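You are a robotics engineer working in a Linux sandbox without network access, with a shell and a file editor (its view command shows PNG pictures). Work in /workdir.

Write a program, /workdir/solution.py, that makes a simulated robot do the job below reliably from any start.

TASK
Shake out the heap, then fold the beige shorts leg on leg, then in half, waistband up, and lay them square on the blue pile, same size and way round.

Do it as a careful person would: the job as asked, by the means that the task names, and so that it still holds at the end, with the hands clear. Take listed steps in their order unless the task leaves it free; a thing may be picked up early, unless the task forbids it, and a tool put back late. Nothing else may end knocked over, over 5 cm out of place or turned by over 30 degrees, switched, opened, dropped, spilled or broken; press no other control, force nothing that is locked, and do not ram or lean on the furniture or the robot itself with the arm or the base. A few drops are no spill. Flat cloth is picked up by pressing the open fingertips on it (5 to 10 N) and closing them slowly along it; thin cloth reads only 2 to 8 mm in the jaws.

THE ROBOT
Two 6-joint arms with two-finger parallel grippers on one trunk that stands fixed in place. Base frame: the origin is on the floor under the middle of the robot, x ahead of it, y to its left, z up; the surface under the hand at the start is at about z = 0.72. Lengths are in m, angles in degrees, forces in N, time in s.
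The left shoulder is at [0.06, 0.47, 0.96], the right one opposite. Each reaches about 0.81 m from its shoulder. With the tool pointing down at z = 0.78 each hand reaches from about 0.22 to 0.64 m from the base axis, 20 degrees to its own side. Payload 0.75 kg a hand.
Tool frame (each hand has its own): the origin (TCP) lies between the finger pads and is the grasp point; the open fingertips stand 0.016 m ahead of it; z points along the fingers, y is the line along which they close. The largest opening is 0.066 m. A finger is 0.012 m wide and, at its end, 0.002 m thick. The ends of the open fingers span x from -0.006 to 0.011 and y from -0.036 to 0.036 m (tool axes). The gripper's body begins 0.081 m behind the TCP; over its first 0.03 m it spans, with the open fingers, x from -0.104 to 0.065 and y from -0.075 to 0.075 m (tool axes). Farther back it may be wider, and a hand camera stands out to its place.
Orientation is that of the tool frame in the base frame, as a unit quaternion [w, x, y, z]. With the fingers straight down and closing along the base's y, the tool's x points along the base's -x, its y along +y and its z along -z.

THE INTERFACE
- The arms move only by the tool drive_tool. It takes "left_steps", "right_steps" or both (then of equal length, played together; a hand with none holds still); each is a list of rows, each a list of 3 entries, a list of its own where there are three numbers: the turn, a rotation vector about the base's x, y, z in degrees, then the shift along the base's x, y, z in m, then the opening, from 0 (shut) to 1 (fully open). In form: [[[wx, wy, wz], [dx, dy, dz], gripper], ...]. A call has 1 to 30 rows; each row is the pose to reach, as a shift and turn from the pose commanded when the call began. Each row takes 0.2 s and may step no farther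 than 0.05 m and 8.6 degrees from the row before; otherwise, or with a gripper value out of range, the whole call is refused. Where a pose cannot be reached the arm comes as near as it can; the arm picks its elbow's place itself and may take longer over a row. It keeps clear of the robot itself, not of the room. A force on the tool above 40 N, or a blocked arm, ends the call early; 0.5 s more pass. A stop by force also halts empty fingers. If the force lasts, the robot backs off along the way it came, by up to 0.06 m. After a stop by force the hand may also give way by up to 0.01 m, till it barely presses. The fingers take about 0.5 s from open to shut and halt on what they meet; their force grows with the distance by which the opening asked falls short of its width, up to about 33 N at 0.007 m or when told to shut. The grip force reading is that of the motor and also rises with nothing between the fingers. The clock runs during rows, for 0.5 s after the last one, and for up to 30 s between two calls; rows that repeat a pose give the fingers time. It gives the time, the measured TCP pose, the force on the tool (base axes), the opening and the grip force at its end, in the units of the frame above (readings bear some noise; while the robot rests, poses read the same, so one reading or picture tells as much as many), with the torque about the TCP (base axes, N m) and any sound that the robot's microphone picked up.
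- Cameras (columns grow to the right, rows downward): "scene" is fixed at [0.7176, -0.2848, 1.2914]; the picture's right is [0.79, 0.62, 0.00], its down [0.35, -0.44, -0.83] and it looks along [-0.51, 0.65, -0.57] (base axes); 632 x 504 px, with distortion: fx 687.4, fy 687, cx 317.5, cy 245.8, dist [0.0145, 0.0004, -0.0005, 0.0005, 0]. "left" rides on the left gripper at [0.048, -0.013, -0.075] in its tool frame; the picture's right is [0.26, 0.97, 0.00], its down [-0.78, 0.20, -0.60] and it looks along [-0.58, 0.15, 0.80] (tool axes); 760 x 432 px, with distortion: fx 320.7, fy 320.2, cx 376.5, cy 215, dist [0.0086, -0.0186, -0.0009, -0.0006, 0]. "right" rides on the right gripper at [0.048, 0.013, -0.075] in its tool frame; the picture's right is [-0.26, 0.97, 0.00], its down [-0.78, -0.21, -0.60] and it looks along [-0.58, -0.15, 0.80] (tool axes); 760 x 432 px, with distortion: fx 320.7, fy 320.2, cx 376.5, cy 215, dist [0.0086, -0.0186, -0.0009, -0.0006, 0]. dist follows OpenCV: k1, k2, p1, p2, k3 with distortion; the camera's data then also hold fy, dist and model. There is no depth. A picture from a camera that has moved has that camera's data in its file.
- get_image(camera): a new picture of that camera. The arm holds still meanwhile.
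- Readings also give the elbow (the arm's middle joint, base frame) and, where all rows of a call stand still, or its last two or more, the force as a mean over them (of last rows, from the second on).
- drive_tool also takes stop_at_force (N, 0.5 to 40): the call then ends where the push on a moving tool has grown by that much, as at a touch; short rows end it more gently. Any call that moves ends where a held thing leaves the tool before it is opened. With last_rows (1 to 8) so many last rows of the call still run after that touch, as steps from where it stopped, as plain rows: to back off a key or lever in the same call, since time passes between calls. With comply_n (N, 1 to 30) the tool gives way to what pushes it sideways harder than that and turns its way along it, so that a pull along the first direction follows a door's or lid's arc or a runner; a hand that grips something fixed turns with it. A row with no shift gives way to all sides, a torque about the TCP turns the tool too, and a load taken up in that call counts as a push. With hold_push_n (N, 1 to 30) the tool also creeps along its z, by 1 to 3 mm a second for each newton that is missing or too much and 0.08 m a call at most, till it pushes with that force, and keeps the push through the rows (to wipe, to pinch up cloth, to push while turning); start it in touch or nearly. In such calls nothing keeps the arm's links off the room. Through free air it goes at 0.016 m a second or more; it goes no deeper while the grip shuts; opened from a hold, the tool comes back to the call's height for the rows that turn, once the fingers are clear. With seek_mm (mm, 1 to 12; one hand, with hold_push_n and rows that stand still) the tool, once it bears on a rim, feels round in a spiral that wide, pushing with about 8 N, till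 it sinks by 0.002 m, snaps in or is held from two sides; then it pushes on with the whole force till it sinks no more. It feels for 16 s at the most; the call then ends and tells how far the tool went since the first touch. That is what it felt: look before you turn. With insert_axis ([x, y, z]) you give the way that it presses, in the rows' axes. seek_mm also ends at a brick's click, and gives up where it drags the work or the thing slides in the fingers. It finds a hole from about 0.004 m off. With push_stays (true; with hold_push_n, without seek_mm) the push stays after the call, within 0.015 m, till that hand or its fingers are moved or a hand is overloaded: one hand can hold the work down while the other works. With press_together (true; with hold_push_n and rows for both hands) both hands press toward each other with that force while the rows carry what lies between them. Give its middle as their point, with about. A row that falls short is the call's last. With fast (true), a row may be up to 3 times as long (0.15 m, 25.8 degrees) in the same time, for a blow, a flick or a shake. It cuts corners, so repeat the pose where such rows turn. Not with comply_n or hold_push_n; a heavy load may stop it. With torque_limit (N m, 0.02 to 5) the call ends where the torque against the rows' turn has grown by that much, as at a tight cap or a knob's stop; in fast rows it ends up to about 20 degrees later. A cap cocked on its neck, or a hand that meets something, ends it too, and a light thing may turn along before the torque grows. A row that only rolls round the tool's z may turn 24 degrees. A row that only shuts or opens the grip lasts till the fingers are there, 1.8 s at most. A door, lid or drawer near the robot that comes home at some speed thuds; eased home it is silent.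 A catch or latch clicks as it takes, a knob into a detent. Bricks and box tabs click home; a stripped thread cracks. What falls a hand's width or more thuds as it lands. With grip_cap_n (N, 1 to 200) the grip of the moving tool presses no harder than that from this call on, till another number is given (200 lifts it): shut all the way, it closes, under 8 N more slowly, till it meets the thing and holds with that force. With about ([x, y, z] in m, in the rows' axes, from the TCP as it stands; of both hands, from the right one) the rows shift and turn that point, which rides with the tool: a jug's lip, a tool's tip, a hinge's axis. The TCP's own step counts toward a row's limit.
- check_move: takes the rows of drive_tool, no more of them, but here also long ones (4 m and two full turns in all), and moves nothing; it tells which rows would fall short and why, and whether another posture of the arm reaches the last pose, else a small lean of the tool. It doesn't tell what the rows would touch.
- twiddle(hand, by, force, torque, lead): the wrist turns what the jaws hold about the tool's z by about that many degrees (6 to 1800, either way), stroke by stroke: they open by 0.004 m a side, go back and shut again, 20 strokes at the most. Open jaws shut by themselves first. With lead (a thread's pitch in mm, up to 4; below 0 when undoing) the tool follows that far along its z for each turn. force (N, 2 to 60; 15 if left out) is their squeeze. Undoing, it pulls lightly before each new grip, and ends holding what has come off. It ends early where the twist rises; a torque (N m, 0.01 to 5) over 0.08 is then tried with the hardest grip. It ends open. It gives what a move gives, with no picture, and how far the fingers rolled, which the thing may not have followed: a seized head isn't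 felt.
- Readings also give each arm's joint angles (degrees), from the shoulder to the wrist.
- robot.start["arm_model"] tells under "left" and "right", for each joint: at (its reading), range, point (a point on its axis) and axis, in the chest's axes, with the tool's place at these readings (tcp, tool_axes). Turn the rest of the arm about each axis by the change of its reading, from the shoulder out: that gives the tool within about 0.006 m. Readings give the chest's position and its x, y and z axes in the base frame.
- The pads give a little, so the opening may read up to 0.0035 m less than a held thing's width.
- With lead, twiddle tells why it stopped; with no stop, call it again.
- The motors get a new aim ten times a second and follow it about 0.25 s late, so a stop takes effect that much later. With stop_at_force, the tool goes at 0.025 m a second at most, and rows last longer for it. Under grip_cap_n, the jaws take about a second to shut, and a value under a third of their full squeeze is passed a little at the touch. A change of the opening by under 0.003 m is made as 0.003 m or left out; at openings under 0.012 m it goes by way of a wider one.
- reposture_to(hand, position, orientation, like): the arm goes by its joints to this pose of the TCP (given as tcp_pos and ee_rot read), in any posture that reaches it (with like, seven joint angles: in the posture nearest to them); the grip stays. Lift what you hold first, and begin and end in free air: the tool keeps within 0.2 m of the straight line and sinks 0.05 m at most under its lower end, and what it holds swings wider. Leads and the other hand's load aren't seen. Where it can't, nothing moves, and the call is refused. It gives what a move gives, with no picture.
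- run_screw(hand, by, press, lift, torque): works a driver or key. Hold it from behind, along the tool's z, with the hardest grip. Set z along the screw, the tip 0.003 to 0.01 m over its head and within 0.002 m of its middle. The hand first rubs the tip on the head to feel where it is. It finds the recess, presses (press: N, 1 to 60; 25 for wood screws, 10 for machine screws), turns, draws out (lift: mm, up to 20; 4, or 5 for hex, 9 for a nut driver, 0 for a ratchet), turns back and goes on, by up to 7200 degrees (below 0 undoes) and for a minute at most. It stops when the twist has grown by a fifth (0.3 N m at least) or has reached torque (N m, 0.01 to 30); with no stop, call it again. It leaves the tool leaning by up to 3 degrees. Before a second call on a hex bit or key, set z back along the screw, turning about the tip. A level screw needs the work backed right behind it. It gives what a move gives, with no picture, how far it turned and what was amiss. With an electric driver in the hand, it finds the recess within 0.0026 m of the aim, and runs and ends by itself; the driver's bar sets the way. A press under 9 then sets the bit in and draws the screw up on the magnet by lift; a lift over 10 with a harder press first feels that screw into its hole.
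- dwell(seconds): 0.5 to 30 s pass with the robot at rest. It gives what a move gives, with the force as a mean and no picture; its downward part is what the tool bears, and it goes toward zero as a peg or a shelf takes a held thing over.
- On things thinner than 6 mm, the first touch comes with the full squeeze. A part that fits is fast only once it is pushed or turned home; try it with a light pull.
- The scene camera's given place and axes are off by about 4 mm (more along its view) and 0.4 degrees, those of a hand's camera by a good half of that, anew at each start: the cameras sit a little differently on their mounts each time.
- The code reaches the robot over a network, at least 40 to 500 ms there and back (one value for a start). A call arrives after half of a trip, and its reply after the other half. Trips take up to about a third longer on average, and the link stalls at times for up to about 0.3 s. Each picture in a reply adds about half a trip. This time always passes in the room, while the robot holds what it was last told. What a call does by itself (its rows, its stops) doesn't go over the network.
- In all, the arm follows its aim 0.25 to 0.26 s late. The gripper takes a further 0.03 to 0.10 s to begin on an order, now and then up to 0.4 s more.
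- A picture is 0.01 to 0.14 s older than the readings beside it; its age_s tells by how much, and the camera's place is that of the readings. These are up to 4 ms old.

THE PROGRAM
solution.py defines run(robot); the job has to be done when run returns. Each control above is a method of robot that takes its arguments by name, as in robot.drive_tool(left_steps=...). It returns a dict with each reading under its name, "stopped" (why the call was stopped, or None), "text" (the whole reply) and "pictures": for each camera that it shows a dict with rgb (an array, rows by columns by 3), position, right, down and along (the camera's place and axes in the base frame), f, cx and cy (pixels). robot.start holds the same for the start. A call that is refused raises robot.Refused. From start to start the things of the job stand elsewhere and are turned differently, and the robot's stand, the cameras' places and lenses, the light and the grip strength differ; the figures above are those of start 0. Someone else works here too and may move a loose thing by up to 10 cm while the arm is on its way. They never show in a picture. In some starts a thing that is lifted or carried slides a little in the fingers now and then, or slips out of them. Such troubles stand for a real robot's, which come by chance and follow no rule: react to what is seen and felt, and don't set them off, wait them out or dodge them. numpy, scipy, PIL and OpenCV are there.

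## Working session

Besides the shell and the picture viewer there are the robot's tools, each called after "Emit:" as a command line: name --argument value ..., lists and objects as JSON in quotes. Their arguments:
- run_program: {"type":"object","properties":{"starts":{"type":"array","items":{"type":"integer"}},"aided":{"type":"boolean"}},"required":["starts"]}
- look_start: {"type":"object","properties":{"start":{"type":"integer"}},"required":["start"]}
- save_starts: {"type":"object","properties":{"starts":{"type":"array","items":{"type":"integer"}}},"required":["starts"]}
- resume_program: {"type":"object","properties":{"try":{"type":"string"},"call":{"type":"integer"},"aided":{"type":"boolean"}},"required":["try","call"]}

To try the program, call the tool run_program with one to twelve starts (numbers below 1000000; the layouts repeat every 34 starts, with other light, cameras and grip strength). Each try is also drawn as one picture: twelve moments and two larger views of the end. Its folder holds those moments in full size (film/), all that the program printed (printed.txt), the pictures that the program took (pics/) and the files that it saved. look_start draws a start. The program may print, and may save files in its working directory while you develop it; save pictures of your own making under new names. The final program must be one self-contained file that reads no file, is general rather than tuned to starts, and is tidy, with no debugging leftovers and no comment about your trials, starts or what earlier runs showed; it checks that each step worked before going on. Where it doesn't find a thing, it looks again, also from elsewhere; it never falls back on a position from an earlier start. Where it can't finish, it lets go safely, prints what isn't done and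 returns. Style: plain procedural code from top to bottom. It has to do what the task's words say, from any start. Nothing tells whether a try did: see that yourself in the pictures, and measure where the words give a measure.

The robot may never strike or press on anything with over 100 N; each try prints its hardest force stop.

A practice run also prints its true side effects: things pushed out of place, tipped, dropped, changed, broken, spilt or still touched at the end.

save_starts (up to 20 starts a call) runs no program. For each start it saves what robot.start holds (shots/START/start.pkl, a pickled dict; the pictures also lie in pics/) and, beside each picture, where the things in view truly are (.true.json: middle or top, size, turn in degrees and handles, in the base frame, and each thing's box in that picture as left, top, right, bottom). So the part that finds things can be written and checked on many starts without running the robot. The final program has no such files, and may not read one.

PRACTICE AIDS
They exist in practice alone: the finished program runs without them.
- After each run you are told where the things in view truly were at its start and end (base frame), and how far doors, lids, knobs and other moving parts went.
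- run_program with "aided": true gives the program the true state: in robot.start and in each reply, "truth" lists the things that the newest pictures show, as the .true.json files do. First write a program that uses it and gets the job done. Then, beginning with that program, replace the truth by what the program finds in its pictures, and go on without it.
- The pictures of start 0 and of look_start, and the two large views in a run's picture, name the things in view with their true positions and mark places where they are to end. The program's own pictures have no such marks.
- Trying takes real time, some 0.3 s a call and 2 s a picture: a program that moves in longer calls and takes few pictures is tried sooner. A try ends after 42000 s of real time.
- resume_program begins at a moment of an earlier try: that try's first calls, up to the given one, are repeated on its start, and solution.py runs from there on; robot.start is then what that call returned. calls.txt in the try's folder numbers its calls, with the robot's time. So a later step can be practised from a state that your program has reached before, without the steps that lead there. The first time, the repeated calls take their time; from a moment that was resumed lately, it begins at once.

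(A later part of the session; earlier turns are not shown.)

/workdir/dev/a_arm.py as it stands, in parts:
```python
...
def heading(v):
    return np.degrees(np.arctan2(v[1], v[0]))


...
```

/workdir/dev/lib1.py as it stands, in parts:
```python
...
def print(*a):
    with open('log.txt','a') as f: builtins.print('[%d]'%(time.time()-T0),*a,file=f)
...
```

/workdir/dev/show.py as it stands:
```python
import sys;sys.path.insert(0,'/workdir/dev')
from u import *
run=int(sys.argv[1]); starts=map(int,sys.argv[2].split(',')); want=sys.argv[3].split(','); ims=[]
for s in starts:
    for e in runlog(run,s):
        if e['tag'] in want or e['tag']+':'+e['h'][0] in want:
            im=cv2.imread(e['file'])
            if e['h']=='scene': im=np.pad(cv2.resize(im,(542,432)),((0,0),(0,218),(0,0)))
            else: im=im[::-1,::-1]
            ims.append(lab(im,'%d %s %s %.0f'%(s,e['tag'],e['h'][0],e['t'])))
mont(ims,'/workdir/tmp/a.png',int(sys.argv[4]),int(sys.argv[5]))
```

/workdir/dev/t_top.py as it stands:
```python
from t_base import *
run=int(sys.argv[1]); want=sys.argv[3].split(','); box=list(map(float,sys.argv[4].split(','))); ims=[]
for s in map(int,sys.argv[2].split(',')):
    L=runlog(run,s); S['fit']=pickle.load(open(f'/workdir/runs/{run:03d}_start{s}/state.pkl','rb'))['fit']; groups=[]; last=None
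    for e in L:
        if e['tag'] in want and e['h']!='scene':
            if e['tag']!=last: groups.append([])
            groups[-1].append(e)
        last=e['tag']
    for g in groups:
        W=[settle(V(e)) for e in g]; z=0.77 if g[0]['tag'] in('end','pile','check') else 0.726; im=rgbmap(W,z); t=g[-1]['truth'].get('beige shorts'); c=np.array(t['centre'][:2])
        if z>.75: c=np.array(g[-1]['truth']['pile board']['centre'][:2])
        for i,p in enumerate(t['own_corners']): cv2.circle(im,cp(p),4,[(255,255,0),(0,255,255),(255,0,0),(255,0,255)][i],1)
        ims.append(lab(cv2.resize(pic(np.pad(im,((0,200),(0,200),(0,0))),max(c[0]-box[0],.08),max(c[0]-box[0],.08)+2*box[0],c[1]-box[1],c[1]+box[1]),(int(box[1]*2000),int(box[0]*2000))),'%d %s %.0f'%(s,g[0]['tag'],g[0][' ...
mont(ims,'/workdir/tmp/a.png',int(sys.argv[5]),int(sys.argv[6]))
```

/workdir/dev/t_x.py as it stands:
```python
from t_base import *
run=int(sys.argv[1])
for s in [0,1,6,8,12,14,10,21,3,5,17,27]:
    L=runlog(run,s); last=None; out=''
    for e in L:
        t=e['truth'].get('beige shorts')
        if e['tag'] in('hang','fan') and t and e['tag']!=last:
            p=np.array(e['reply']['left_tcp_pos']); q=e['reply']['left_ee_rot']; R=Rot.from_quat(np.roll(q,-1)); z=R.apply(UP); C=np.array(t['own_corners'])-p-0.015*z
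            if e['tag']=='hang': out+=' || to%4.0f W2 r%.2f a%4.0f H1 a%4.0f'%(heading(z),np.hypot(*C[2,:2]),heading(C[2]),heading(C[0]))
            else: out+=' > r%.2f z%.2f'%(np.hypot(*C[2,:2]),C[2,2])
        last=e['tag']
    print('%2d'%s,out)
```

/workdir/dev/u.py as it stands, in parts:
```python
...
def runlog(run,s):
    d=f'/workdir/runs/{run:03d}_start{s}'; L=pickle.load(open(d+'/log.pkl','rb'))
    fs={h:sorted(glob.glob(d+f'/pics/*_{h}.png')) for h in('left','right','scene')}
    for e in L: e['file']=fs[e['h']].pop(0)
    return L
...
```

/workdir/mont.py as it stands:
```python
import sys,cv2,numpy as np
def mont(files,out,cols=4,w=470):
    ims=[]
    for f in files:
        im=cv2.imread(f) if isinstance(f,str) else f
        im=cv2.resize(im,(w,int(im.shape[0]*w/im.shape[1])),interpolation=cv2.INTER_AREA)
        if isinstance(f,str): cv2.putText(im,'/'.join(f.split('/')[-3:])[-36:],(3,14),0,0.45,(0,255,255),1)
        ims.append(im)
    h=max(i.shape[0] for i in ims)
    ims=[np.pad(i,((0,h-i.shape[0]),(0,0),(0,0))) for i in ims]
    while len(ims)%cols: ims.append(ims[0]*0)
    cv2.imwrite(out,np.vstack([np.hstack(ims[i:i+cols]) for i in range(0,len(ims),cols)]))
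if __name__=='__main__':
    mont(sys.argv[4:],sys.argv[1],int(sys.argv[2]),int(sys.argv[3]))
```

Emit:
run_program --starts '[0,1,6,8,12,14,10,21,3,5,17,27]' --aided true

```text
start 0: the program ran to its end; ended at 102 s after 65 calls; force stops 0; side effects: shorts is still touched; picture: runs/015_start0/film.png
truly, at the start (base frame, m): beige shorts middle [0.449, 0.131, 0.753], its own corners (two of the hem, then the upper outer ends) [[0.403, 0.141, 0.721], [0.412, 0.012, 0.721], [0.517, 0.013, 0.726], [0.542, 0.161, 0.722]], the middle of its top edge [0.469, 0.055, 0.721], 18% lying open; folded blue shorts middle [0.417, 0.541, 0.752], turned -74.0 degrees; folded blue shorts middle [0.42, 0.548, 0.736], turned -77.0 degrees; pile board middle [0.419, 0.547, 0.724], turned -76.0 degrees; work basket middle [0.552, -0.249, 0.765], turned -9.0 degrees
truly, at the end (base frame, m): beige shorts middle [0.387, 0.107, 0.753], its own corners (two of the hem, then the upper outer ends) [[0.48, 0.159, 0.722], [0.346, -0.041, 0.721], [0.395, 0.159, 0.774], [0.306, 0.307, 0.806]], the middle of its top edge [0.3, 0.125, 0.736], 25% lying open; folded blue shorts middle [0.417, 0.54, 0.752], turned -74.0 degrees; pile board middle [0.419, 0.547, 0.724], turned -76.0 degrees; folded blue shorts middle [0.42, 0.548, 0.736], turned -77.0 degrees

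start 1: the program ran to its end; ended at 104 s after 65 calls; force stops 0; side effects: shorts is still touched; picture: runs/015_start1/film.png
truly, at the start (base frame, m): beige shorts middle [0.411, 0.089, 0.753], its own corners (two of the hem, then the upper outer ends) [[0.457, 0.079, 0.721], [0.448, 0.209, 0.721], [0.343, 0.207, 0.726], [0.318, 0.059, 0.722]], the middle of its top edge [0.391, 0.165, 0.721], 18% lying open; folded blue shorts middle [0.401, 0.532, 0.752], turned -90.0 degrees; work basket middle [0.597, -0.237, 0.765], turned -16.0 degrees; folded blue shorts middle [0.407, 0.538, 0.736], turned -93.0 degrees; pile board middle [0.405, 0.537, 0.724], turned -92.0 degrees
truly, at the end (base frame, m): beige shorts middle [0.346, 0.112, 0.747], its own corners (two of the hem, then the upper outer ends) [[0.239, 0.192, 0.729], [0.446, 0.337, 0.727], [0.339, 0.097, 0.731], [0.49, 0.195, 0.801]], the middle of its top edge [0.386, 0.043, 0.743], 30% lying open; pile board middle [0.405, 0.537, 0.724], turned -92.0 degrees; folded blue shorts middle [0.401, 0.532, 0.752], turned -90.0 degrees; folded blue shorts middle [0.407, 0.538, 0.736], turned -93.0 degrees; work basket middle [0.597, -0.237, 0.765], turned -16.0 degrees

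start 6: the program ran to its end; ended at 135 s after 65 calls; force stops 0; side effects: shorts is still touched; picture: runs/015_start6/film.png
truly, at the start (base frame, m): beige shorts middle [0.411, 0.189, 0.753], its own corners (two of the hem, then the upper outer ends) [[0.457, 0.179, 0.721], [0.448, 0.309, 0.721], [0.343, 0.307, 0.726], [0.318, 0.159, 0.722]], the middle of its top edge [0.391, 0.265, 0.721], 18% lying open; work basket middle [0.573, -0.131, 0.765], turned -9.0 degrees; folded blue shorts middle [0.401, 0.631, 0.752], turned -74.0 degrees; pile board middle [0.403, 0.637, 0.724], turned -75.0 degrees; folded blue shorts middle [0.404, 0.638, 0.736], turned -76.0 degrees
truly, at the end (base frame, m): beige shorts middle [0.325, 0.168, 0.745], its own corners (two of the hem, then the upper outer ends) [[0.319, 0.255, 0.753], [0.422, 0.381, 0.721], [0.412, 0.115, 0.737], [0.354, 0.287, 0.813]], the middle of its top edge [0.384, 0.103, 0.762], 26% lying open; folded blue shorts middle [0.401, 0.631, 0.752], turned -74.0 degrees; pile board middle [0.403, 0.637, 0.724], turned -75.0 degrees; folded blue shorts middle [0.404, 0.638, 0.736], turned -76.0 degrees

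start 8: the program ran to its end; ended at 100 s after 65 calls; force stops 0; side effects: shorts is still touched; picture: runs/015_start8/film.png
truly, at the start (base frame, m): beige shorts middle [0.449, 0.081, 0.753], its own corners (two of the hem, then the upper outer ends) [[0.403, 0.091, 0.721], [0.412, -0.039, 0.721], [0.517, -0.037, 0.726], [0.542, 0.111, 0.722]], the middle of its top edge [0.469, 0.005, 0.721], 18% lying open; folded blue shorts middle [0.391, 0.533, 0.752], turned -85.0 degrees; folded blue shorts middle [0.396, 0.54, 0.736], turned -88.0 degrees; pile board middle [0.394, 0.539, 0.724], turned -87.0 degrees; work basket middle [0.58, -0.293, 0.765], turned 5.0 degrees
truly, at the end (base frame, m): beige shorts middle [0.351, 0.031, 0.748], its own corners (two of the hem, then the upper outer ends) [[0.325, 0.149, 0.736], [0.602, 0.157, 0.735], [0.389, -0.024, 0.742], [0.327, 0.189, 0.817]], the middle of its top edge [0.344, 0.015, 0.762], 30% lying open; folded blue shorts middle [0.391, 0.533, 0.752], turned -85.0 degrees; pile board middle [0.394, 0.539, 0.724], turned -87.0 degrees; folded blue shorts middle [0.396, 0.54, 0.736], turned -88.0 degrees

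start 12: the program ran to its end; ended at 103 s after 65 calls; force stops 0; side effects: shorts is still touched; picture: runs/015_start12/film.png
truly, at the start (base frame, m): beige shorts middle [0.449, 0.031, 0.753], its own corners (two of the hem, then the upper outer ends) [[0.403, 0.041, 0.721], [0.412, -0.088, 0.721], [0.517, -0.087, 0.726], [0.542, 0.061, 0.722]], the middle of its top edge [0.469, -0.045, 0.721], 18% lying open; folded blue shorts middle [0.403, 0.417, 0.752], turned -100.0 degrees; work basket middle [0.649, -0.315, 0.765], turned -17.0 degrees; folded blue shorts middle [0.41, 0.422, 0.736], turned -103.0 degrees; pile board middle [0.408, 0.421, 0.724], turned -101.0 degrees
truly, at the end (base frame, m): beige shorts middle [0.377, 0.063, 0.748], its own corners (two of the hem, then the upper outer ends) [[0.441, 0.127, 0.747], [0.574, -0.081, 0.722], [0.418, -0.019, 0.745], [0.306, 0.264, 0.824]], the middle of its top edge [0.355, 0.102, 0.755], 25% lying open; folded blue shorts middle [0.403, 0.417, 0.752], turned -100.0 degrees; pile board middle [0.408, 0.421, 0.724], turned -101.0 degrees; folded blue shorts middle [0.41, 0.422, 0.736], turned -103.0 degrees

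start 14: the program ran to its end; ended at 108 s after 65 calls; force stops 0; side effects: shorts is still touched; picture: runs/015_start14/film.png
truly, at the start (base frame, m): beige shorts middle [0.461, 0.089, 0.753], its own corners (two of the hem, then the upper outer ends) [[0.507, 0.079, 0.721], [0.498, 0.209, 0.721], [0.393, 0.207, 0.726], [0.368, 0.059, 0.722]], the middle of its top edge [0.441, 0.165, 0.721], 18% lying open; folded blue shorts middle [0.412, 0.513, 0.752], turned -83.0 degrees; folded blue shorts middle [0.416, 0.519, 0.736], turned -86.0 degrees; pile board middle [0.415, 0.518, 0.724], turned -84.0 degrees
truly, at the end (base frame, m): beige shorts middle [0.361, 0.093, 0.743], its own corners (two of the hem, then the upper outer ends) [[0.189, 0.131, 0.722], [0.447, 0.349, 0.727], [0.224, 0.039, 0.754], [0.478, 0.187, 0.804]], the middle of its top edge [0.306, 0.1, 0.763], 33% lying open; folded blue shorts middle [0.412, 0.513, 0.752], turned -83.0 degrees; pile board middle [0.415, 0.518, 0.724], turned -84.0 degrees; folded blue shorts middle [0.416, 0.519, 0.736], turned -86.0 degrees

start 10: the program ran to its end; ended at 106 s after 65 calls; force stops 0; side effects: shorts is still touched; picture: runs/015_start10/film.png
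truly, at the start (base frame, m): beige shorts middle [0.461, 0.039, 0.753], its own corners (two of the hem, then the upper outer ends) [[0.507, 0.029, 0.721], [0.498, 0.159, 0.721], [0.393, 0.157, 0.726], [0.368, 0.009, 0.722]], the middle of its top edge [0.441, 0.115, 0.721], 18% lying open; work basket middle [0.59, -0.285, 0.765], turned -9.0 degrees; folded blue shorts middle [0.421, 0.46, 0.752], turned -89.0 degrees
truly, at the end (base frame, m): beige shorts middle [0.336, 0.058, 0.748], its own corners (two of the hem, then the upper outer ends) [[0.25, 0.116, 0.723], [0.383, 0.27, 0.726], [0.245, -0.001, 0.754], [0.337, 0.206, 0.811]], the middle of its top edge [0.256, 0.039, 0.751], 23% lying open; folded blue shorts middle [0.421, 0.46, 0.752], turned -89.0 degrees; pile board middle [0.425, 0.465, 0.724], turned -90.0 degrees; folded blue shorts middle [0.427, 0.466, 0.736], turned -92.0 degrees

start 21: the program ran to its end; ended at 124 s after 65 calls; force stops 0; side effects: shorts is still touched; picture: runs/015_start21/film.png
truly, at the start (base frame, m): beige shorts middle [0.399, 0.181, 0.753], its own corners (two of the hem, then the upper outer ends) [[0.353, 0.191, 0.721], [0.362, 0.062, 0.721], [0.467, 0.063, 0.726], [0.492, 0.211, 0.722]], the middle of its top edge [0.419, 0.105, 0.721], 18% lying open; work basket middle [0.529, -0.188, 0.765], turned 8.0 degrees; folded blue shorts middle [0.408, 0.644, 0.752], turned -92.0 degrees; folded blue shorts middle [0.414, 0.649, 0.736], turned -95.0 degrees; pile board middle [0.412, 0.649, 0.724], turned -94.0 degrees
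truly, at the end (base frame, m): beige shorts middle [0.349, 0.117, 0.747], its own corners (two of the hem, then the upper outer ends) [[0.395, 0.198, 0.734], [0.605, 0.221, 0.734], [0.399, 0.049, 0.73], [0.323, 0.272, 0.825]], the middle of its top edge [0.353, 0.108, 0.76], 30% lying open; folded blue shorts middle [0.408, 0.644, 0.752], turned -92.0 degrees; pile board middle [0.412, 0.649, 0.724], turned -94.0 degrees; folded blue shorts middle [0.414, 0.649, 0.736], turned -95.0 degrees

start 3: the program ran to its end; ended at 106 s after 65 calls; force stops 0; side effects: shorts is still touched; picture: runs/015_start3/film.png
truly, at the start (base frame, m): beige shorts middle [0.449, -0.019, 0.753], its own corners (two of the hem, then the upper outer ends) [[0.403, -0.009, 0.721], [0.412, -0.139, 0.721], [0.517, -0.137, 0.726], [0.542, 0.011, 0.722]], the middle of its top edge [0.469, -0.095, 0.721], 18% lying open; work basket middle [0.638, -0.421, 0.765], turned -3.0 degrees; folded blue shorts middle [0.458, 0.425, 0.752], turned -75.0 degrees
truly, at the end (base frame, m): beige shorts middle [0.375, 0.059, 0.745], its own corners (two of the hem, then the upper outer ends) [[0.445, 0.142, 0.756], [0.546, -0.098, 0.722], [0.402, -0.018, 0.725], [0.292, 0.253, 0.811]], the middle of its top edge [0.354, 0.09, 0.753], 27% lying open; folded blue shorts middle [0.458, 0.425, 0.752], turned -75.0 degrees; folded blue shorts middle [0.461, 0.432, 0.736], turned -77.0 degrees; pile board middle [0.46, 0.431, 0.724], turned -76.0 degrees

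start 5: the program ran to its end; ended at 103 s after 65 calls; force stops 0; side effects: shorts is still touched; picture: runs/015_start5/film.png
truly, at the start (base frame, m): beige shorts middle [0.449, -0.019, 0.753], its own corners (two of the hem, then the upper outer ends) [[0.403, -0.009, 0.721], [0.412, -0.139, 0.721], [0.517, -0.137, 0.726], [0.542, 0.011, 0.722]], the middle of its top edge [0.469, -0.095, 0.721], 18% lying open; folded blue shorts middle [0.441, 0.371, 0.752], turned -110.0 degrees; pile board middle [0.447, 0.375, 0.724], turned -111.0 degrees; folded blue shorts middle [0.449, 0.375, 0.736], turned -112.0 degrees
truly, at the end (base frame, m): beige shorts middle [0.345, -0.049, 0.745], its own corners (two of the hem, then the upper outer ends) [[0.283, 0.038, 0.735], [0.461, 0.18, 0.727], [0.381, -0.073, 0.735], [0.508, 0.025, 0.804]], the middle of its top edge [0.408, -0.117, 0.737], 29% lying open; pile board middle [0.447, 0.375, 0.724], turned -111.0 degrees; folded blue shorts middle [0.441, 0.371, 0.752], turned -110.0 degrees; folded blue shorts middle [0.449, 0.375, 0.736], turned -112.0 degrees; work basket middle [0.616, -0.398, 0.765], turned -3.0 degrees

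start 17: the program ran to its end; ended at 110 s after 65 calls; force stops 0; side effects: shorts is still touched; picture: runs/015_start17/film.png
truly, at the start (base frame, m): beige shorts middle [0.461, -0.061, 0.753], its own corners (two of the hem, then the upper outer ends) [[0.507, -0.071, 0.721], [0.498, 0.059, 0.721], [0.393, 0.057, 0.726], [0.368, -0.091, 0.722]], the middle of its top edge [0.441, 0.015, 0.721], 18% lying open; folded blue shorts middle [0.387, 0.389, 0.752], turned -101.0 degrees; folded blue shorts middle [0.393, 0.394, 0.736], turned -103.0 degrees; pile board middle [0.392, 0.394, 0.724], turned -102.0 degrees
truly, at the end (base frame, m): beige shorts middle [0.339, -0.01, 0.744], its own corners (two of the hem, then the upper outer ends) [[0.204, -0.013, 0.722], [0.453, 0.247, 0.756], [0.329, -0.002, 0.733], [0.349, 0.123, 0.809]], the middle of its top edge [0.361, -0.05, 0.749], 35% lying open; folded blue shorts middle [0.387, 0.389, 0.752], turned -101.0 degrees; pile board middle [0.392, 0.394, 0.724], turned -102.0 degrees; folded blue shorts middle [0.393, 0.394, 0.736], turned -103.0 degrees

start 27: the program ran to its end; ended at 103 s after 65 calls; force stops 0; side effects: shorts is still touched; picture: runs/015_start27/film.png
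truly, at the start (base frame, m): beige shorts middle [0.411, 0.039, 0.753], its own corners (two of the hem, then the upper outer ends) [[0.457, 0.029, 0.721], [0.448, 0.159, 0.721], [0.343, 0.157, 0.726], [0.318, 0.009, 0.722]], the middle of its top edge [0.391, 0.115, 0.721], 18% lying open; work basket middle [0.56, -0.316, 0.765], turned 7.0 degrees
truly, at the end (base frame, m): beige shorts middle [0.362, 0.03, 0.749], its own corners (two of the hem, then the upper outer ends) [[0.327, 0.022, 0.721], [0.556, 0.207, 0.737], [0.391, 0.021, 0.77], [0.33, 0.183, 0.818]], the middle of its top edge [0.349, 0.013, 0.763], 28% lying open; folded blue shorts middle [0.385, 0.529, 0.752], turned -91.0 degrees; pile board middle [0.389, 0.535, 0.724], turned -92.0 degrees; folded blue shorts middle [0.391, 0.535, 0.736], turned -93.0 degrees
```

```bash
cd /workdir/dev; cat > t_y.py <<'E'
from t_base import *
run=int(sys.argv[1]); rows={}
for v,s in enumerate([0,1,6,8,12,14,10,21,3,5,17,27]):
    L=runlog(run,s); last=None; out=[]; order=[(0,2,1,3),(2,3,0,1),(3,1,2,0),(1,0,3,2)][v%4]
    for e in L:
        t=e['truth'].get('beige shorts')
        if e['tag'] in('hang','drag','fan') and t and e['tag']!=last:
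            C=np.array(t['own_corners']); Z=C[:,2]-.72; C=C-C[3]
            if e['tag']=='hang': out.append('%2d #%d W2 r%.2f a%4.0f H1 a%4.0f'%(s,len(out),np.hypot(*C[2,:2]),heading(C[2]),heading(C[0])))
            elif e['tag']=='drag': out[-1]+=' | drag W2 r%.2f a%4.0f z%.2f H1 r%.2f a%4.0f H2 r%.2f a%4.0f'%(np.hypot(*C[2,:2]),heading(C[2]),Z[2],np.hypot(*C[0,:2]),heading(C[0]),np.hypot(*C[1,:2]),heading(C[1]))
            else: out[-1]+=' > r%.2f z%.2f'%(np.hypot(*C[2,:2]),Z[2])
        last=e['tag']
    for k,o in zip(order,out): rows.setdefault(k,[]).append(o)
for k in sorted(rows): print(k); print('\n'.join(rows[k]))
E
python3 t_y.py 15; python3 t_top.py 15 0,1,8,12 fan 0.25,0.35 4 440; cp ../tmp/a.png ../tmp/b.png; cd ..; python3 dev/show.py 15 0,1,8,12 drag 4 480
```

```text
0
 0 #0 W2 r0.11 a  10 H1 a  73 | drag W2 r0.14 a 148 z0.08 H1 r0.13 a 130 H2 r0.35 a  83 > r0.23 z0.04
 1 #2 W2 r0.07 a -88 H1 a  24 | drag W2 r0.10 a  91 z0.03 H1 r0.24 a 121 H2 r0.36 a  74 > r0.15 z0.02
 6 #3 W2 r0.12 a -74 H1 a   5 | drag W2 r0.12 a  54 z0.04 H1 r0.24 a  95 H2 r0.37 a  77 > r0.18 z0.02
 8 #1 W2 r0.10 a  -7 H1 a  79 | drag W2 r0.12 a  69 z0.03 H1 r0.23 a 124 H2 r0.38 a  69 > r0.15 z0.02
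12 #0 W2 r0.10 a   5 H1 a 110 | drag W2 r0.16 a 172 z0.04 H1 r0.16 a 154 H2 r0.41 a  77 > r0.30 z0.02
14 #2 W2 r0.09 a -49 H1 a   7 | drag W2 r0.12 a 168 z0.05 H1 r0.15 a 124 H2 r0.35 a  72 > r0.26 z0.03
10 #3 W2 r0.09 a  31 H1 a  62 | drag W2 r0.09 a 150 z0.06 H1 r0.17 a 116 H2 r0.31 a  78 > r0.23 z0.03
21 #1 W2 r0.07 a -39 H1 a  93 | drag W2 r0.10 a  53 z0.03 H1 r0.24 a 104 H2 r0.37 a  66 > r0.18 z0.01
 3 #0 W2 r0.09 a   2 H1 a 134 | drag W2 r0.15 a  69 z0.03 H1 r0.12 a 116 H2 r0.41 a  72 > r0.13 z0.02
 5 #2 W2 r0.06 a -19 H1 a  68 | drag W2 r0.11 a  69 z0.03 H1 r0.23 a 104 H2 r0.37 a  72 > r0.16 z0.02
17 #3 W2 r0.07 a   0 H1 a 110 | drag W2 r0.13 a  90 z0.02 H1 r0.17 a 135 H2 r0.40 a  72 > r0.13 z0.01
27 #1 W2 r0.09 a  69 H1 a 169 | drag W2 r0.15 a 146 z0.06 H1 r0.13 a 102 H2 r0.43 a  82 > r0.25 z0.03
1
 0 #2 W2 r0.07 a  28 H1 a 141 | drag W2 r0.12 a 142 z0.07 H1 r0.13 a 108 H2 r0.35 a  86 > r0.27 z0.05
 1 #3 W2 r0.08 a -74 H1 a  41 | drag W2 r0.09 a  93 z0.02 H1 r0.22 a 118 H2 r0.35 a  72 > r0.18 z0.01
 6 #1 W2 r0.13 a -82 H1 a  -6 | drag W2 r0.10 a  50 z0.02 H1 r0.24 a  92 H2 r0.36 a  80 > r0.14 z0.00
 8 #0 W2 r0.12 a   0 H1 a  90 | drag W2 r0.13 a  70 z0.04 H1 r0.16 a 128 H2 r0.38 a  68 > r0.14 z0.01
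12 #2 W2 r0.09 a  -6 H1 a  93 | drag W2 r0.09 a  60 z0.03 H1 r0.19 a 125 H2 r0.34 a  68 > r0.17 z0.01
14 #3 W2 r0.09 a -60 H1 a  42 | drag W2 r0.12 a 168 z0.05 H1 r0.18 a 137 H2 r0.36 a  70 > r0.29 z0.03
10 #1 W2 r0.11 a -33 H1 a  15 | drag W2 r0.13 a 154 z0.07 H1 r0.18 a 121 H2 r0.36 a  67 > r0.28 z0.06
21 #0 W2 r0.09 a -29 H1 a  84 | drag W2 r0.12 a  60 z0.03 H1 r0.25 a 106 H2 r0.39 a  66 > r0.14 z0.01
 3 #2 W2 r0.08 a  -7 H1 a 114 | drag W2 r0.14 a  66 z0.02 H1 r0.16 a 124 H2 r0.41 a  71 > r0.13 z0.01
 5 #3 W2 r0.07 a -24 H1 a  78 | drag W2 r0.10 a  67 z0.03 H1 r0.22 a 105 H2 r0.37 a  71 > r0.16 z0.02
17 #1 W2 r0.08 a  -1 H1 a 109 | drag W2 r0.13 a  95 z0.02 H1 r0.20 a 134 H2 r0.40 a  72 > r0.19 z0.01
27 #0 W2 r0.11 a  58 H1 a 152 | drag W2 r0.14 a 153 z0.05 H1 r0.12 a  98 H2 r0.43 a  81 > r0.31 z0.05
2
 0 #1 W2 r0.07 a  41 H1 a 104 | drag W2 r0.10 a 104 z0.06 H1 r0.11 a  72 H2 r0.34 a  53 > r0.16 z0.03
 1 #0 W2 r0.09 a -35 H1 a  73 | drag W2 r0.14 a  57 z0.06 H1 r0.17 a  91 H2 r0.33 a  43 > r0.15 z0.05
 6 #2 W2 r0.10 a -82 H1 a  37 | drag W2 r0.08 a   8 z0.02 H1 r0.21 a  58 H2 r0.27 a  38 > r0.27 z0.02
 8 #3 W2 r0.07 a  -6 H1 a  84 | drag W2 r0.10 a  31 z0.03 H1 r0.23 a  85 H2 r0.37 a  39 > r0.22 z0.02
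12 #1 W2 r0.09 a   3 H1 a  96 | drag W2 r0.14 a  29 z0.05 H1 r0.19 a  93 H2 r0.38 a  48 > r0.22 z0.05
14 #0 W2 r0.08 a  58 H1 a 153 | drag W2 r0.12 a 147 z0.05 H1 r0.08 a  99 H2 r0.40 a  41 > r0.20 z0.02
10 #2 W2 r0.10 a -36 H1 a  53 | drag W2 r0.13 a 121 z0.06 H1 r0.18 a  91 H2 r0.31 a  37 > r0.16 z0.03
21 #3 W2 r0.10 a -37 H1 a  23 | drag W2 r0.11 a  17 z0.02 H1 r0.21 a  60 H2 r0.37 a  34 > r0.24 z0.01
 3 #1 W2 r0.08 a   3 H1 a 119 | drag W2 r0.15 a  45 z0.04 H1 r0.10 a  84 H2 r0.41 a  51 > r0.17 z0.04
 5 #0 W2 r0.08 a -33 H1 a 103 | drag W2 r0.12 a  30 z0.03 H1 r0.21 a  84 H2 r0.34 a  34 > r0.22 z0.02
17 #2 W2 r0.06 a  -5 H1 a 108 | drag W2 r0.12 a  32 z0.03 H1 r0.14 a 115 H2 r0.40 a  39 > r0.21 z0.03
27 #3 W2 r0.10 a -15 H1 a  67 | drag W2 r0.14 a  51 z0.06 H1 r0.10 a  80 H2 r0.38 a  49 > r0.17 z0.05
3
 0 #3 W2 r0.07 a  47 H1 a 155 | drag W2 r0.12 a  54 z0.06 H1 r0.19 a  34 H2 r0.10 a -77 > r0.17 z0.05
 1 #1 W2 r0.09 a -70 H1 a  44 | drag W2 r0.11 a   6 z0.04 H1 r0.22 a  51 H2 r0.14 a -67 > r0.27 z0.04
 6 #0 W2 r0.11 a  50 H1 a 160 | drag W2 r0.12 a  95 z0.04 H1 r0.13 a  24 H2 r0.14 a -11 > r0.13 z0.01
 8 #2 W2 r0.09 a -12 H1 a  84 | drag W2 r0.10 a  -5 z0.02 H1 r0.21 a  49 H2 r0.30 a -15 > r0.29 z0.01
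12 #3 W2 r0.09 a -14 H1 a  87 | drag W2 r0.12 a -14 z0.03 H1 r0.18 a  41 H2 r0.27 a -17 > r0.30 z0.03
14 #1 W2 r0.10 a -65 H1 a   9 | drag W2 r0.09 a  83 z0.05 H1 r0.18 a  66 H2 r0.25 a -35 > r0.15 z0.01
10 #0 W2 r0.12 a -11 H1 a  65 | drag W2 r0.10 a  87 z0.07 H1 r0.18 a  65 H2 r0.26 a -29 > r0.13 z0.02
21 #2 W2 r0.09 a -42 H1 a  63 | drag W2 r0.11 a -13 z0.02 H1 r0.20 a  39 H2 r0.28 a -21 > r0.30 z0.01
 3 #3 W2 r0.08 a   3 H1 a 116 | drag W2 r0.11 a  -7 z0.01 H1 r0.22 a  42 H2 r0.27 a -20 > r0.29 z0.01
 5 #1 W2 r0.08 a -29 H1 a  65 | drag W2 r0.10 a  -8 z0.02 H1 r0.18 a  43 H2 r0.28 a -17 > r0.29 z0.01
17 #0 W2 r0.08 a   5 H1 a 117 | drag W2 r0.16 a   9 z0.04 H1 r0.20 a  52 H2 r0.30 a  -9 > r0.27 z0.04
27 #2 W2 r0.10 a  80 H1 a 170 | drag W2 r0.13 a 102 z0.02 H1 r0.17 a  34 H2 r0.17 a -13 > r0.14 z0.01
```

View /workdir/tmp/a.png

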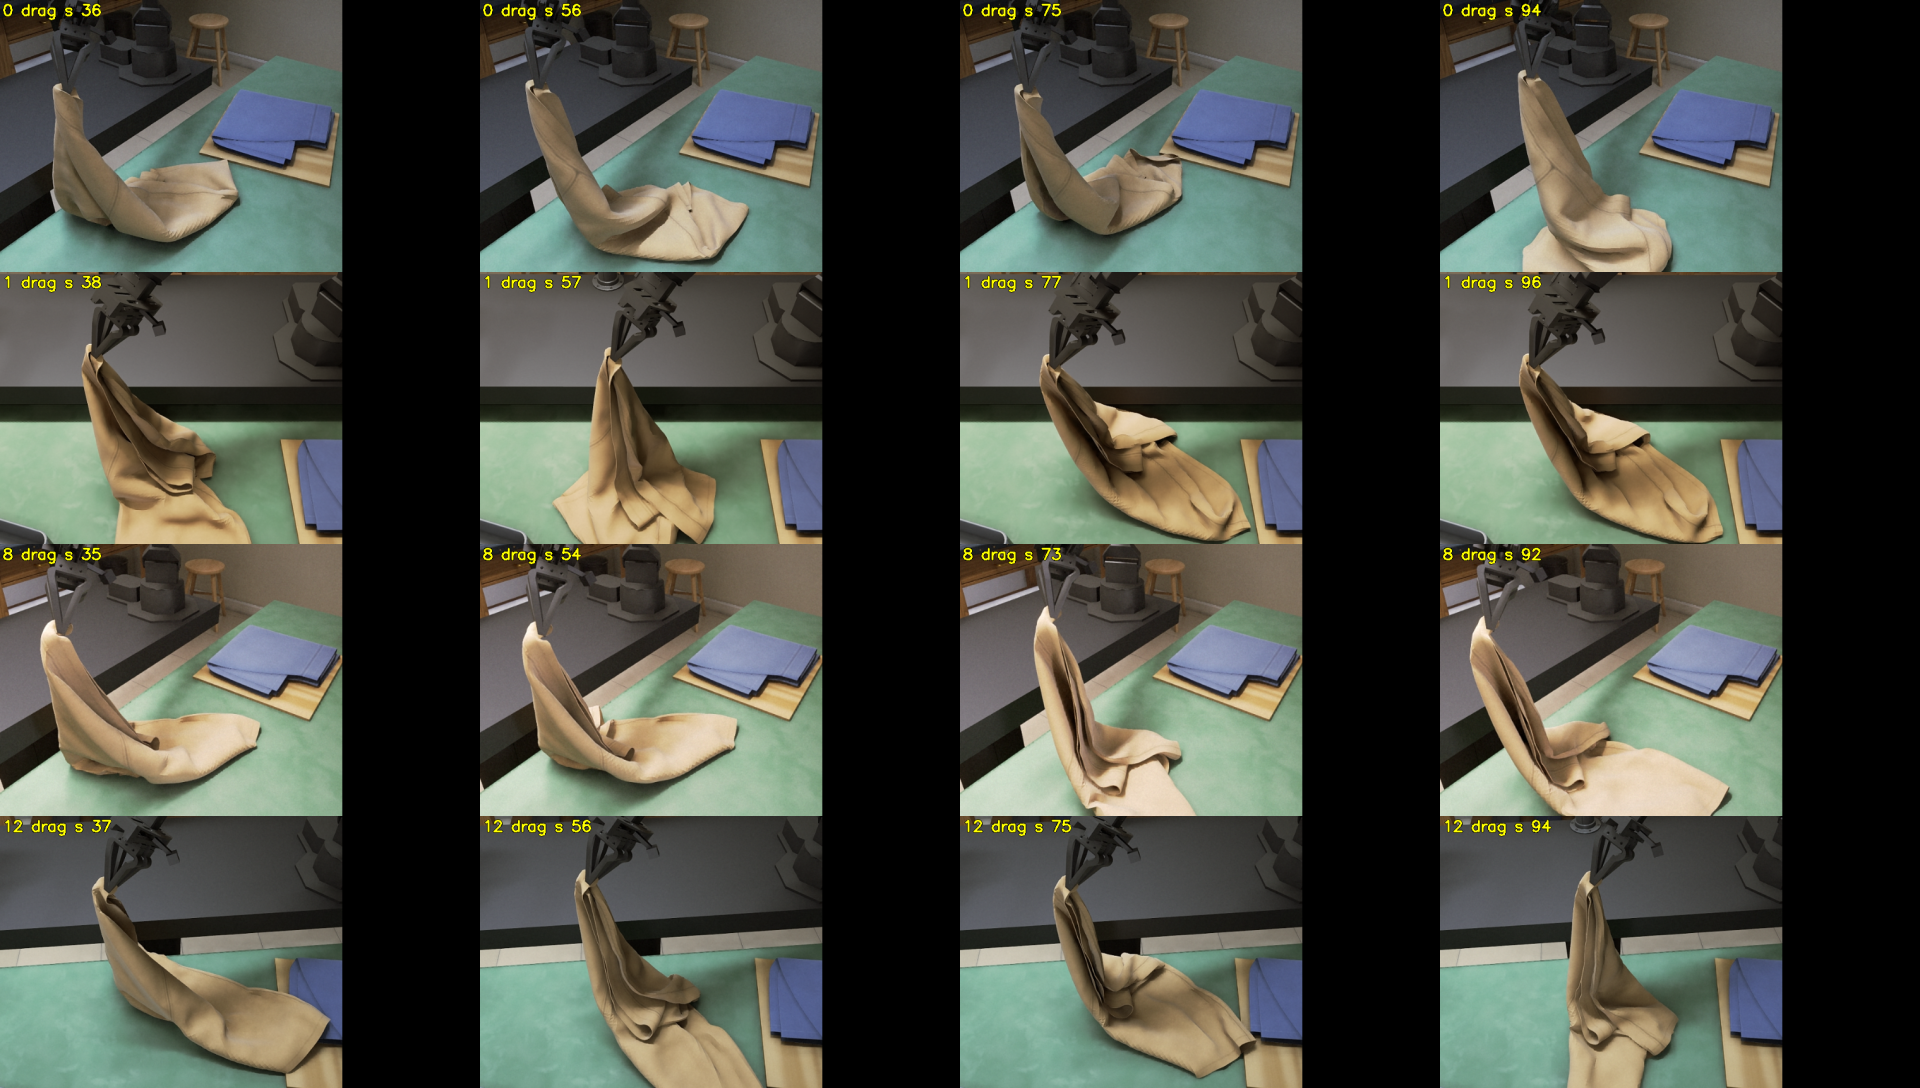

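```bash
cd /workdir/dev; python3 t_x.py 14; python3 t_top.py 15 0,1,8,14 heap 0.2,0.2 4 490; cd ..; python3 - <<'E'
import sys;sys.path.insert(0,'/workdir/dev')
from u import *
from scipy.spatial.transform import Rotation as Rot
for run in (15,14):
  for s in [0,1,6,8,12,14,10,21,3,5,17,27]:
    out=''
    for e in runlog(run,s):
        t=e['truth'].get('beige shorts')
        if e['tag']=='hang' and t:
            p=np.array(e['reply']['left_tcp_pos']); R=Rot.from_quat(np.roll(e['reply']['left_ee_rot'],-1))
            out+=' w%.1f W1%s'%(e['reply']['left_width']*1000,np.round(R.inv().apply(np.array(t['own_corners'][3])-p)*1000).astype(int))
            ax=R.as_matrix().T.round(1).tolist()
    print(run,s,out,ax if s==0 else '')
E
```

```text
 0  || to -84 W2 r0.13 a -20 H1 a  54 > r0.26 z-0.09 || to -89 W2 r0.10 a -59 H1 a  38 > r0.12 z-0.24 || to -45 W2 r0.10 a  -8 H1 a  87 > r0.21 z-0.10
 1  || to -86 W2 r0.11 a  21 H1 a  95 > r0.13 z-0.08 || to -91 W2 r0.09 a  -3 H1 a  68 > r0.07 z-0.23 || to -45 W2 r0.10 a -31 H1 a  34 > r0.21 z-0.09
 6  || to -85 W2 r0.11 a  44 H1 a 144 > r0.14 z-0.09 || to -82 W2 r0.09 a  -2 H1 a  68 > r0.07 z-0.23 || to -43 W2 r0.09 a -22 H1 a  58 > r0.20 z-0.08
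 8  || to -83 W2 r0.13 a -26 H1 a  38 > r0.30 z-0.06 || to -88 W2 r0.11 a -14 H1 a  19 > r0.30 z-0.06 || to -41 W2 r0.09 a  55 H1 a 119 > r0.31 z-0.06
12  || to -81 W2 r0.10 a -32 H1 a  65 > r0.27 z-0.09 || to -87 W2 r0.09 a -46 H1 a  53 > r0.29 z-0.07 || to -40 W2 r0.09 a -11 H1 a  75 > r0.23 z-0.09
14  || to -87 W2 r0.09 a-108 H1 a -28 > r0.28 z-0.09 || to -84 W2 r0.11 a-111 H1 a -61 > r0.14 z-0.25 || to -48 W2 r0.09 a -57 H1 a  -3 > r0.27 z-0.09
10  || to -84 W2 r0.10 a  21 H1 a  89 > r0.14 z-0.09 || to -89 W2 r0.08 a  11 H1 a  67 > r0.18 z-0.09 || to -46 W2 r0.08 a -50 H1 a   6 > r0.22 z-0.09
21  || to -77 W2 r0.11 a -49 H1 a  49 > r0.29 z-0.09 || to -74 W2 r0.10 a -58 H1 a  29 > r0.09 z-0.25 || to -47 W2 r0.09 a -30 H1 a  49 > r0.23 z-0.09
 3  || to -83 W2 r0.10 a -97 H1 a  54 > r0.30 z-0.06 || to -89 W2 r0.10 a -80 H1 a  12 > r0.30 z-0.05 || to -41 W2 r0.10 a -48 H1 a  27 > r0.27 z-0.09
 5  || to -83 W2 r0.10 a-100 H1 a  31 > r0.28 z-0.09 || to -88 W2 r0.09 a -88 H1 a  -2 > r0.29 z-0.08 || to -43 W2 r0.09 a -44 H1 a  35 > r0.27 z-0.08
17  || to -86 W2 r0.09 a   2 H1 a 129 > r0.16 z-0.08 || to -91 W2 r0.09 a -12 H1 a 112 > r0.20 z-0.07 || to -47 W2 r0.09 a  27 H1 a 161 > r0.14 z-0.07
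27  || to -86 W2 r0.12 a  42 H1 a 131 > r0.14 z-0.10 || to -91 W2 r0.11 a -13 H1 a  49 > r0.20 z-0.09 || to -48 W2 r0.11 a -67 H1 a  -9 > r0.29 z-0.08
15 0  w2.7 W1[28  5 27] w2.5 W1[26  3 27] w2.5 W1[27  3 27] w2.5 W1[27  2 26] [[0.4, 0.8, -0.5], [0.6, 0.1, 0.8], [0.7, -0.6, -0.5]]
15 1  w2.6 W1[16  7 22] w2.6 W1[15  6 26] w2.6 W1[15  5 28] w2.6 W1[14  5 27] 
15 6  w4.2 W1[ 4  2 13] w2.9 W1[11  6 29] w2.9 W1[11  5 31] w2.9 W1[11  7 30] 
15 8  w4.6 W1[ 6  0 16] w4.2 W1[ 4 -1 15] w4.2 W1[ 3  0 16] w4.2 W1[ 4 -1 18] 
15 12  w3.0 W1[12 -5 20] w3.0 W1[12 -5 21] w3.0 W1[12 -5 20] w3.0 W1[12 -5 20] 
15 14  w2.9 W1[31 -9 13] w2.9 W1[33  2 33] w2.9 W1[33  1 30] w2.9 W1[31  3 34] 
15 10  w2.9 W1[43 -3 32] w2.3 W1[42 -8 32] w2.3 W1[43 -8 30] w2.3 W1[ 43 -13  23] 
15 21  w3.0 W1[ 4 -1 24] w3.0 W1[ 4 -2 24] w3.0 W1[ 4 -1 25] w2.9 W1[ 5 -2 26] 
15 3  w3.2 W1[-15  -9  13] w2.9 W1[-13 -10  12] w2.9 W1[-12 -11  14] w2.9 W1[-12 -11  14] 
15 5  w3.2 W1[19 -2 21] w3.2 W1[18 -2 21] w3.2 W1[18 -2 21] w3.2 W1[19 -2 21] 
15 17  w3.0 W1[ 19 -11  17] w3.0 W1[ 19 -10  16] w3.0 W1[ 18 -10  16] w3.0 W1[ 18 -10  16] 
15 27  w4.0 W1[11  1 26] w3.8 W1[11  1 26] w3.4 W1[12  0 26] w3.2 W1[13  0 27] 
14 0  w2.9 W1[30  7 20] w2.9 W1[30  7 21] w2.9 W1[27  7 23] [[0.4, 0.8, -0.4], [0.7, 0.1, 0.7], [0.6, -0.6, -0.5]]
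14 1  w2.6 W1[14 -5  5] w2.6 W1[19  5 12] w2.6 W1[21  5 20] 
14 6  w3.1 W1[-6  2  8] w3.1 W1[-6  3  7] w3.1 W1[-4  2  8] 
14 8  w2.7 W1[19 11 24] w2.7 W1[19 13 19] w2.7 W1[20  5 24] 
14 12  w3.2 W1[2 0 9] w3.0 W1[3 0 8] w3.0 W1[ 9 -5 20] 
14 14  w2.6 W1[36 -5 41] w2.6 W1[32 -2 44] w2.6 W1[28  4 40] 
14 10  w2.6 W1[ 35 -15   5] w2.9 W1[ 31 -16   6] w2.9 W1[34 -1 44] 
14 21  w3.0 W1[ 9 -4 25] w3.0 W1[10 -4 25] w3.0 W1[ 7 -2 25] 
14 3  w2.9 W1[-3  2 17] w3.2 W1[-2  3 17] w3.2 W1[-6 -7 19] 
14 5  w3.2 W1[ 5 -4 20] w3.2 W1[ 6 -6 22] w3.2 W1[10 -3 21] 
14 17  w3.0 W1[ 17 -10  18] w3.0 W1[ 18 -10  18] w2.7 W1[18 -9 20] 
14 27  w3.4 W1[13 -3 22] w3.2 W1[14 -4 23] w3.2 W1[10  0 21] 
```

View /workdir/tmp/a.png

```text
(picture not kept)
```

```bash
cd /workdir; python3 - <<'E'
import sys;sys.path.insert(0,'/workdir/dev')
from u import *
import itertools
for run in (7,8,9):
    try: print(run,[k for k,_ in itertools.groupby(e['tag']+':'+e['h'][0] for e in runlog(run,0) if e['tag'] not in('survey','start'))])
    except Exception as ex: print(run,ex)
E
grep -h survey runs/015_*/log.txt | cut -c1-90; sed -n '/def take_second_corner/,/held, views/p' dev/d_job_012.py
```

```text
7 [Errno 2] No such file or directory: '/workdir/runs/007_start0/log.pkl'
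8 [Errno 2] No such file or directory: '/workdir/runs/008_start0/log.pkl'
9 ['heap:l', 'hover:l', 'hang:s', 'fan:r', 'fan:s', 'hover:r', 'spread:s', 'flat:l', 'flat:r', 'flat:s', 'hover:l', 'leg:l', 'leg:r', 'leg:s', 'hover:r', 'hover:l', 'half:s', 'z:s', 'folded:l', 'folded:r', 'folded:s', 'folded1:l', 'hover:l', 'carry:r', 'carry:s', 'end:l', 'end:r']
[26|9.4] survey 0.18 [-0.12, 0.342] [0.409, 0.543, 0.273, 0.313, 14.323] [-0.4, 0.1, 0.2, 
[25|9.5] survey 0.135 [-0.106, 0.359] [0.406, 0.535, 0.274, 0.317, -3.013] [0.1, 0.1, -0.6
[28|10.2] survey 0.179 [-0.156, 0.299] [0.411, 0.471, 0.272, 0.312, 0.0] [0.4, 0.5, -0.6, 
[27|9.2] survey 0.182 [-0.17, 0.225] [0.397, 0.42, 0.275, 0.311, -10.886] [2.1, -0.0, 0.5,
[29|10.4] survey 0.188 [-0.112, 0.337] [0.41, 0.519, 0.271, 0.309, 5.947] [-0.8, 0.2, -0.4
[28|10.6] survey 0.183 [-0.236, 0.196] [0.382, 0.393, 0.275, 0.312, -11.915] [-0.1, -0.1, 
[35|14.3] survey 0.129 [-0.056, 0.476] [0.403, 0.651, 0.275, 0.313, -2.816] [-0.5, 0.5, -0
[25|9.4] survey 0.146 [-0.182, 0.363] [0.382, 0.533, 0.275, 0.316, -1.206] [-1.0, 0.6, -0.
[28|10.0] survey 0.187 [-0.31, 0.227] [0.455, 0.429, 0.274, 0.307, 13.57] [1.0, -0.3, 0.3,
[27|9.6] survey 0.186 [-0.286, 0.16] [0.44, 0.372, 0.271, 0.311, -21.541] [-0.1, -0.2, 0.2
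[36|15.8] survey 0.135 [-0.006, 0.43] [0.404, 0.635, 0.274, 0.318, 13.092] [0.4, 0.0, -0.4
[26|9.2] survey 0.183 [-0.176, 0.357] [0.386, 0.531, 0.272, 0.312, 2.102] [0.6, -0.3, 0.2,
def take_second_corner():
    """Shakes the shorts from the left hand, lays them out, and pinches the waistband's far corner with the right."""
    x, y = max(0.31, S['near'] + 0.12), np.clip(S['room'][0] + 0.23, 0.03, 0.16)
    for yaw in FAN_YAWS:
        move({'left': [way(S['left'][0] + 0.1 * UP), carry('left', [0.38, y + 0.12, 1.42], yaw, 0.09)],
              'right': [rest_way('right')] * 2})
        if not shake(['left'], 2):
            return False
        snap('scene', 'hang')  # DEV
        end = np.array([x + 0.15, y + 0.23])
        move({'left': [carry('left', [x - 0.02, y + 0.3, 1.39], yaw, 0.07, 45), carry('left', [x, y, 1.07], yaw, 0.06, 45),
                       carry('left', [x + 0.02, y, 1.0], yaw, 0.04, 45), carry('left', [x + 0.1, y + 0.13, 0.93], yaw + 20, 0.05, 30),
                       carry('left', at(end, 0.82), yaw + 40, 0.05, 15)]})
        if not holds(['left']):
            return False
        tag('fan')  # DEV
        held, views = fingertip('left'), []
```

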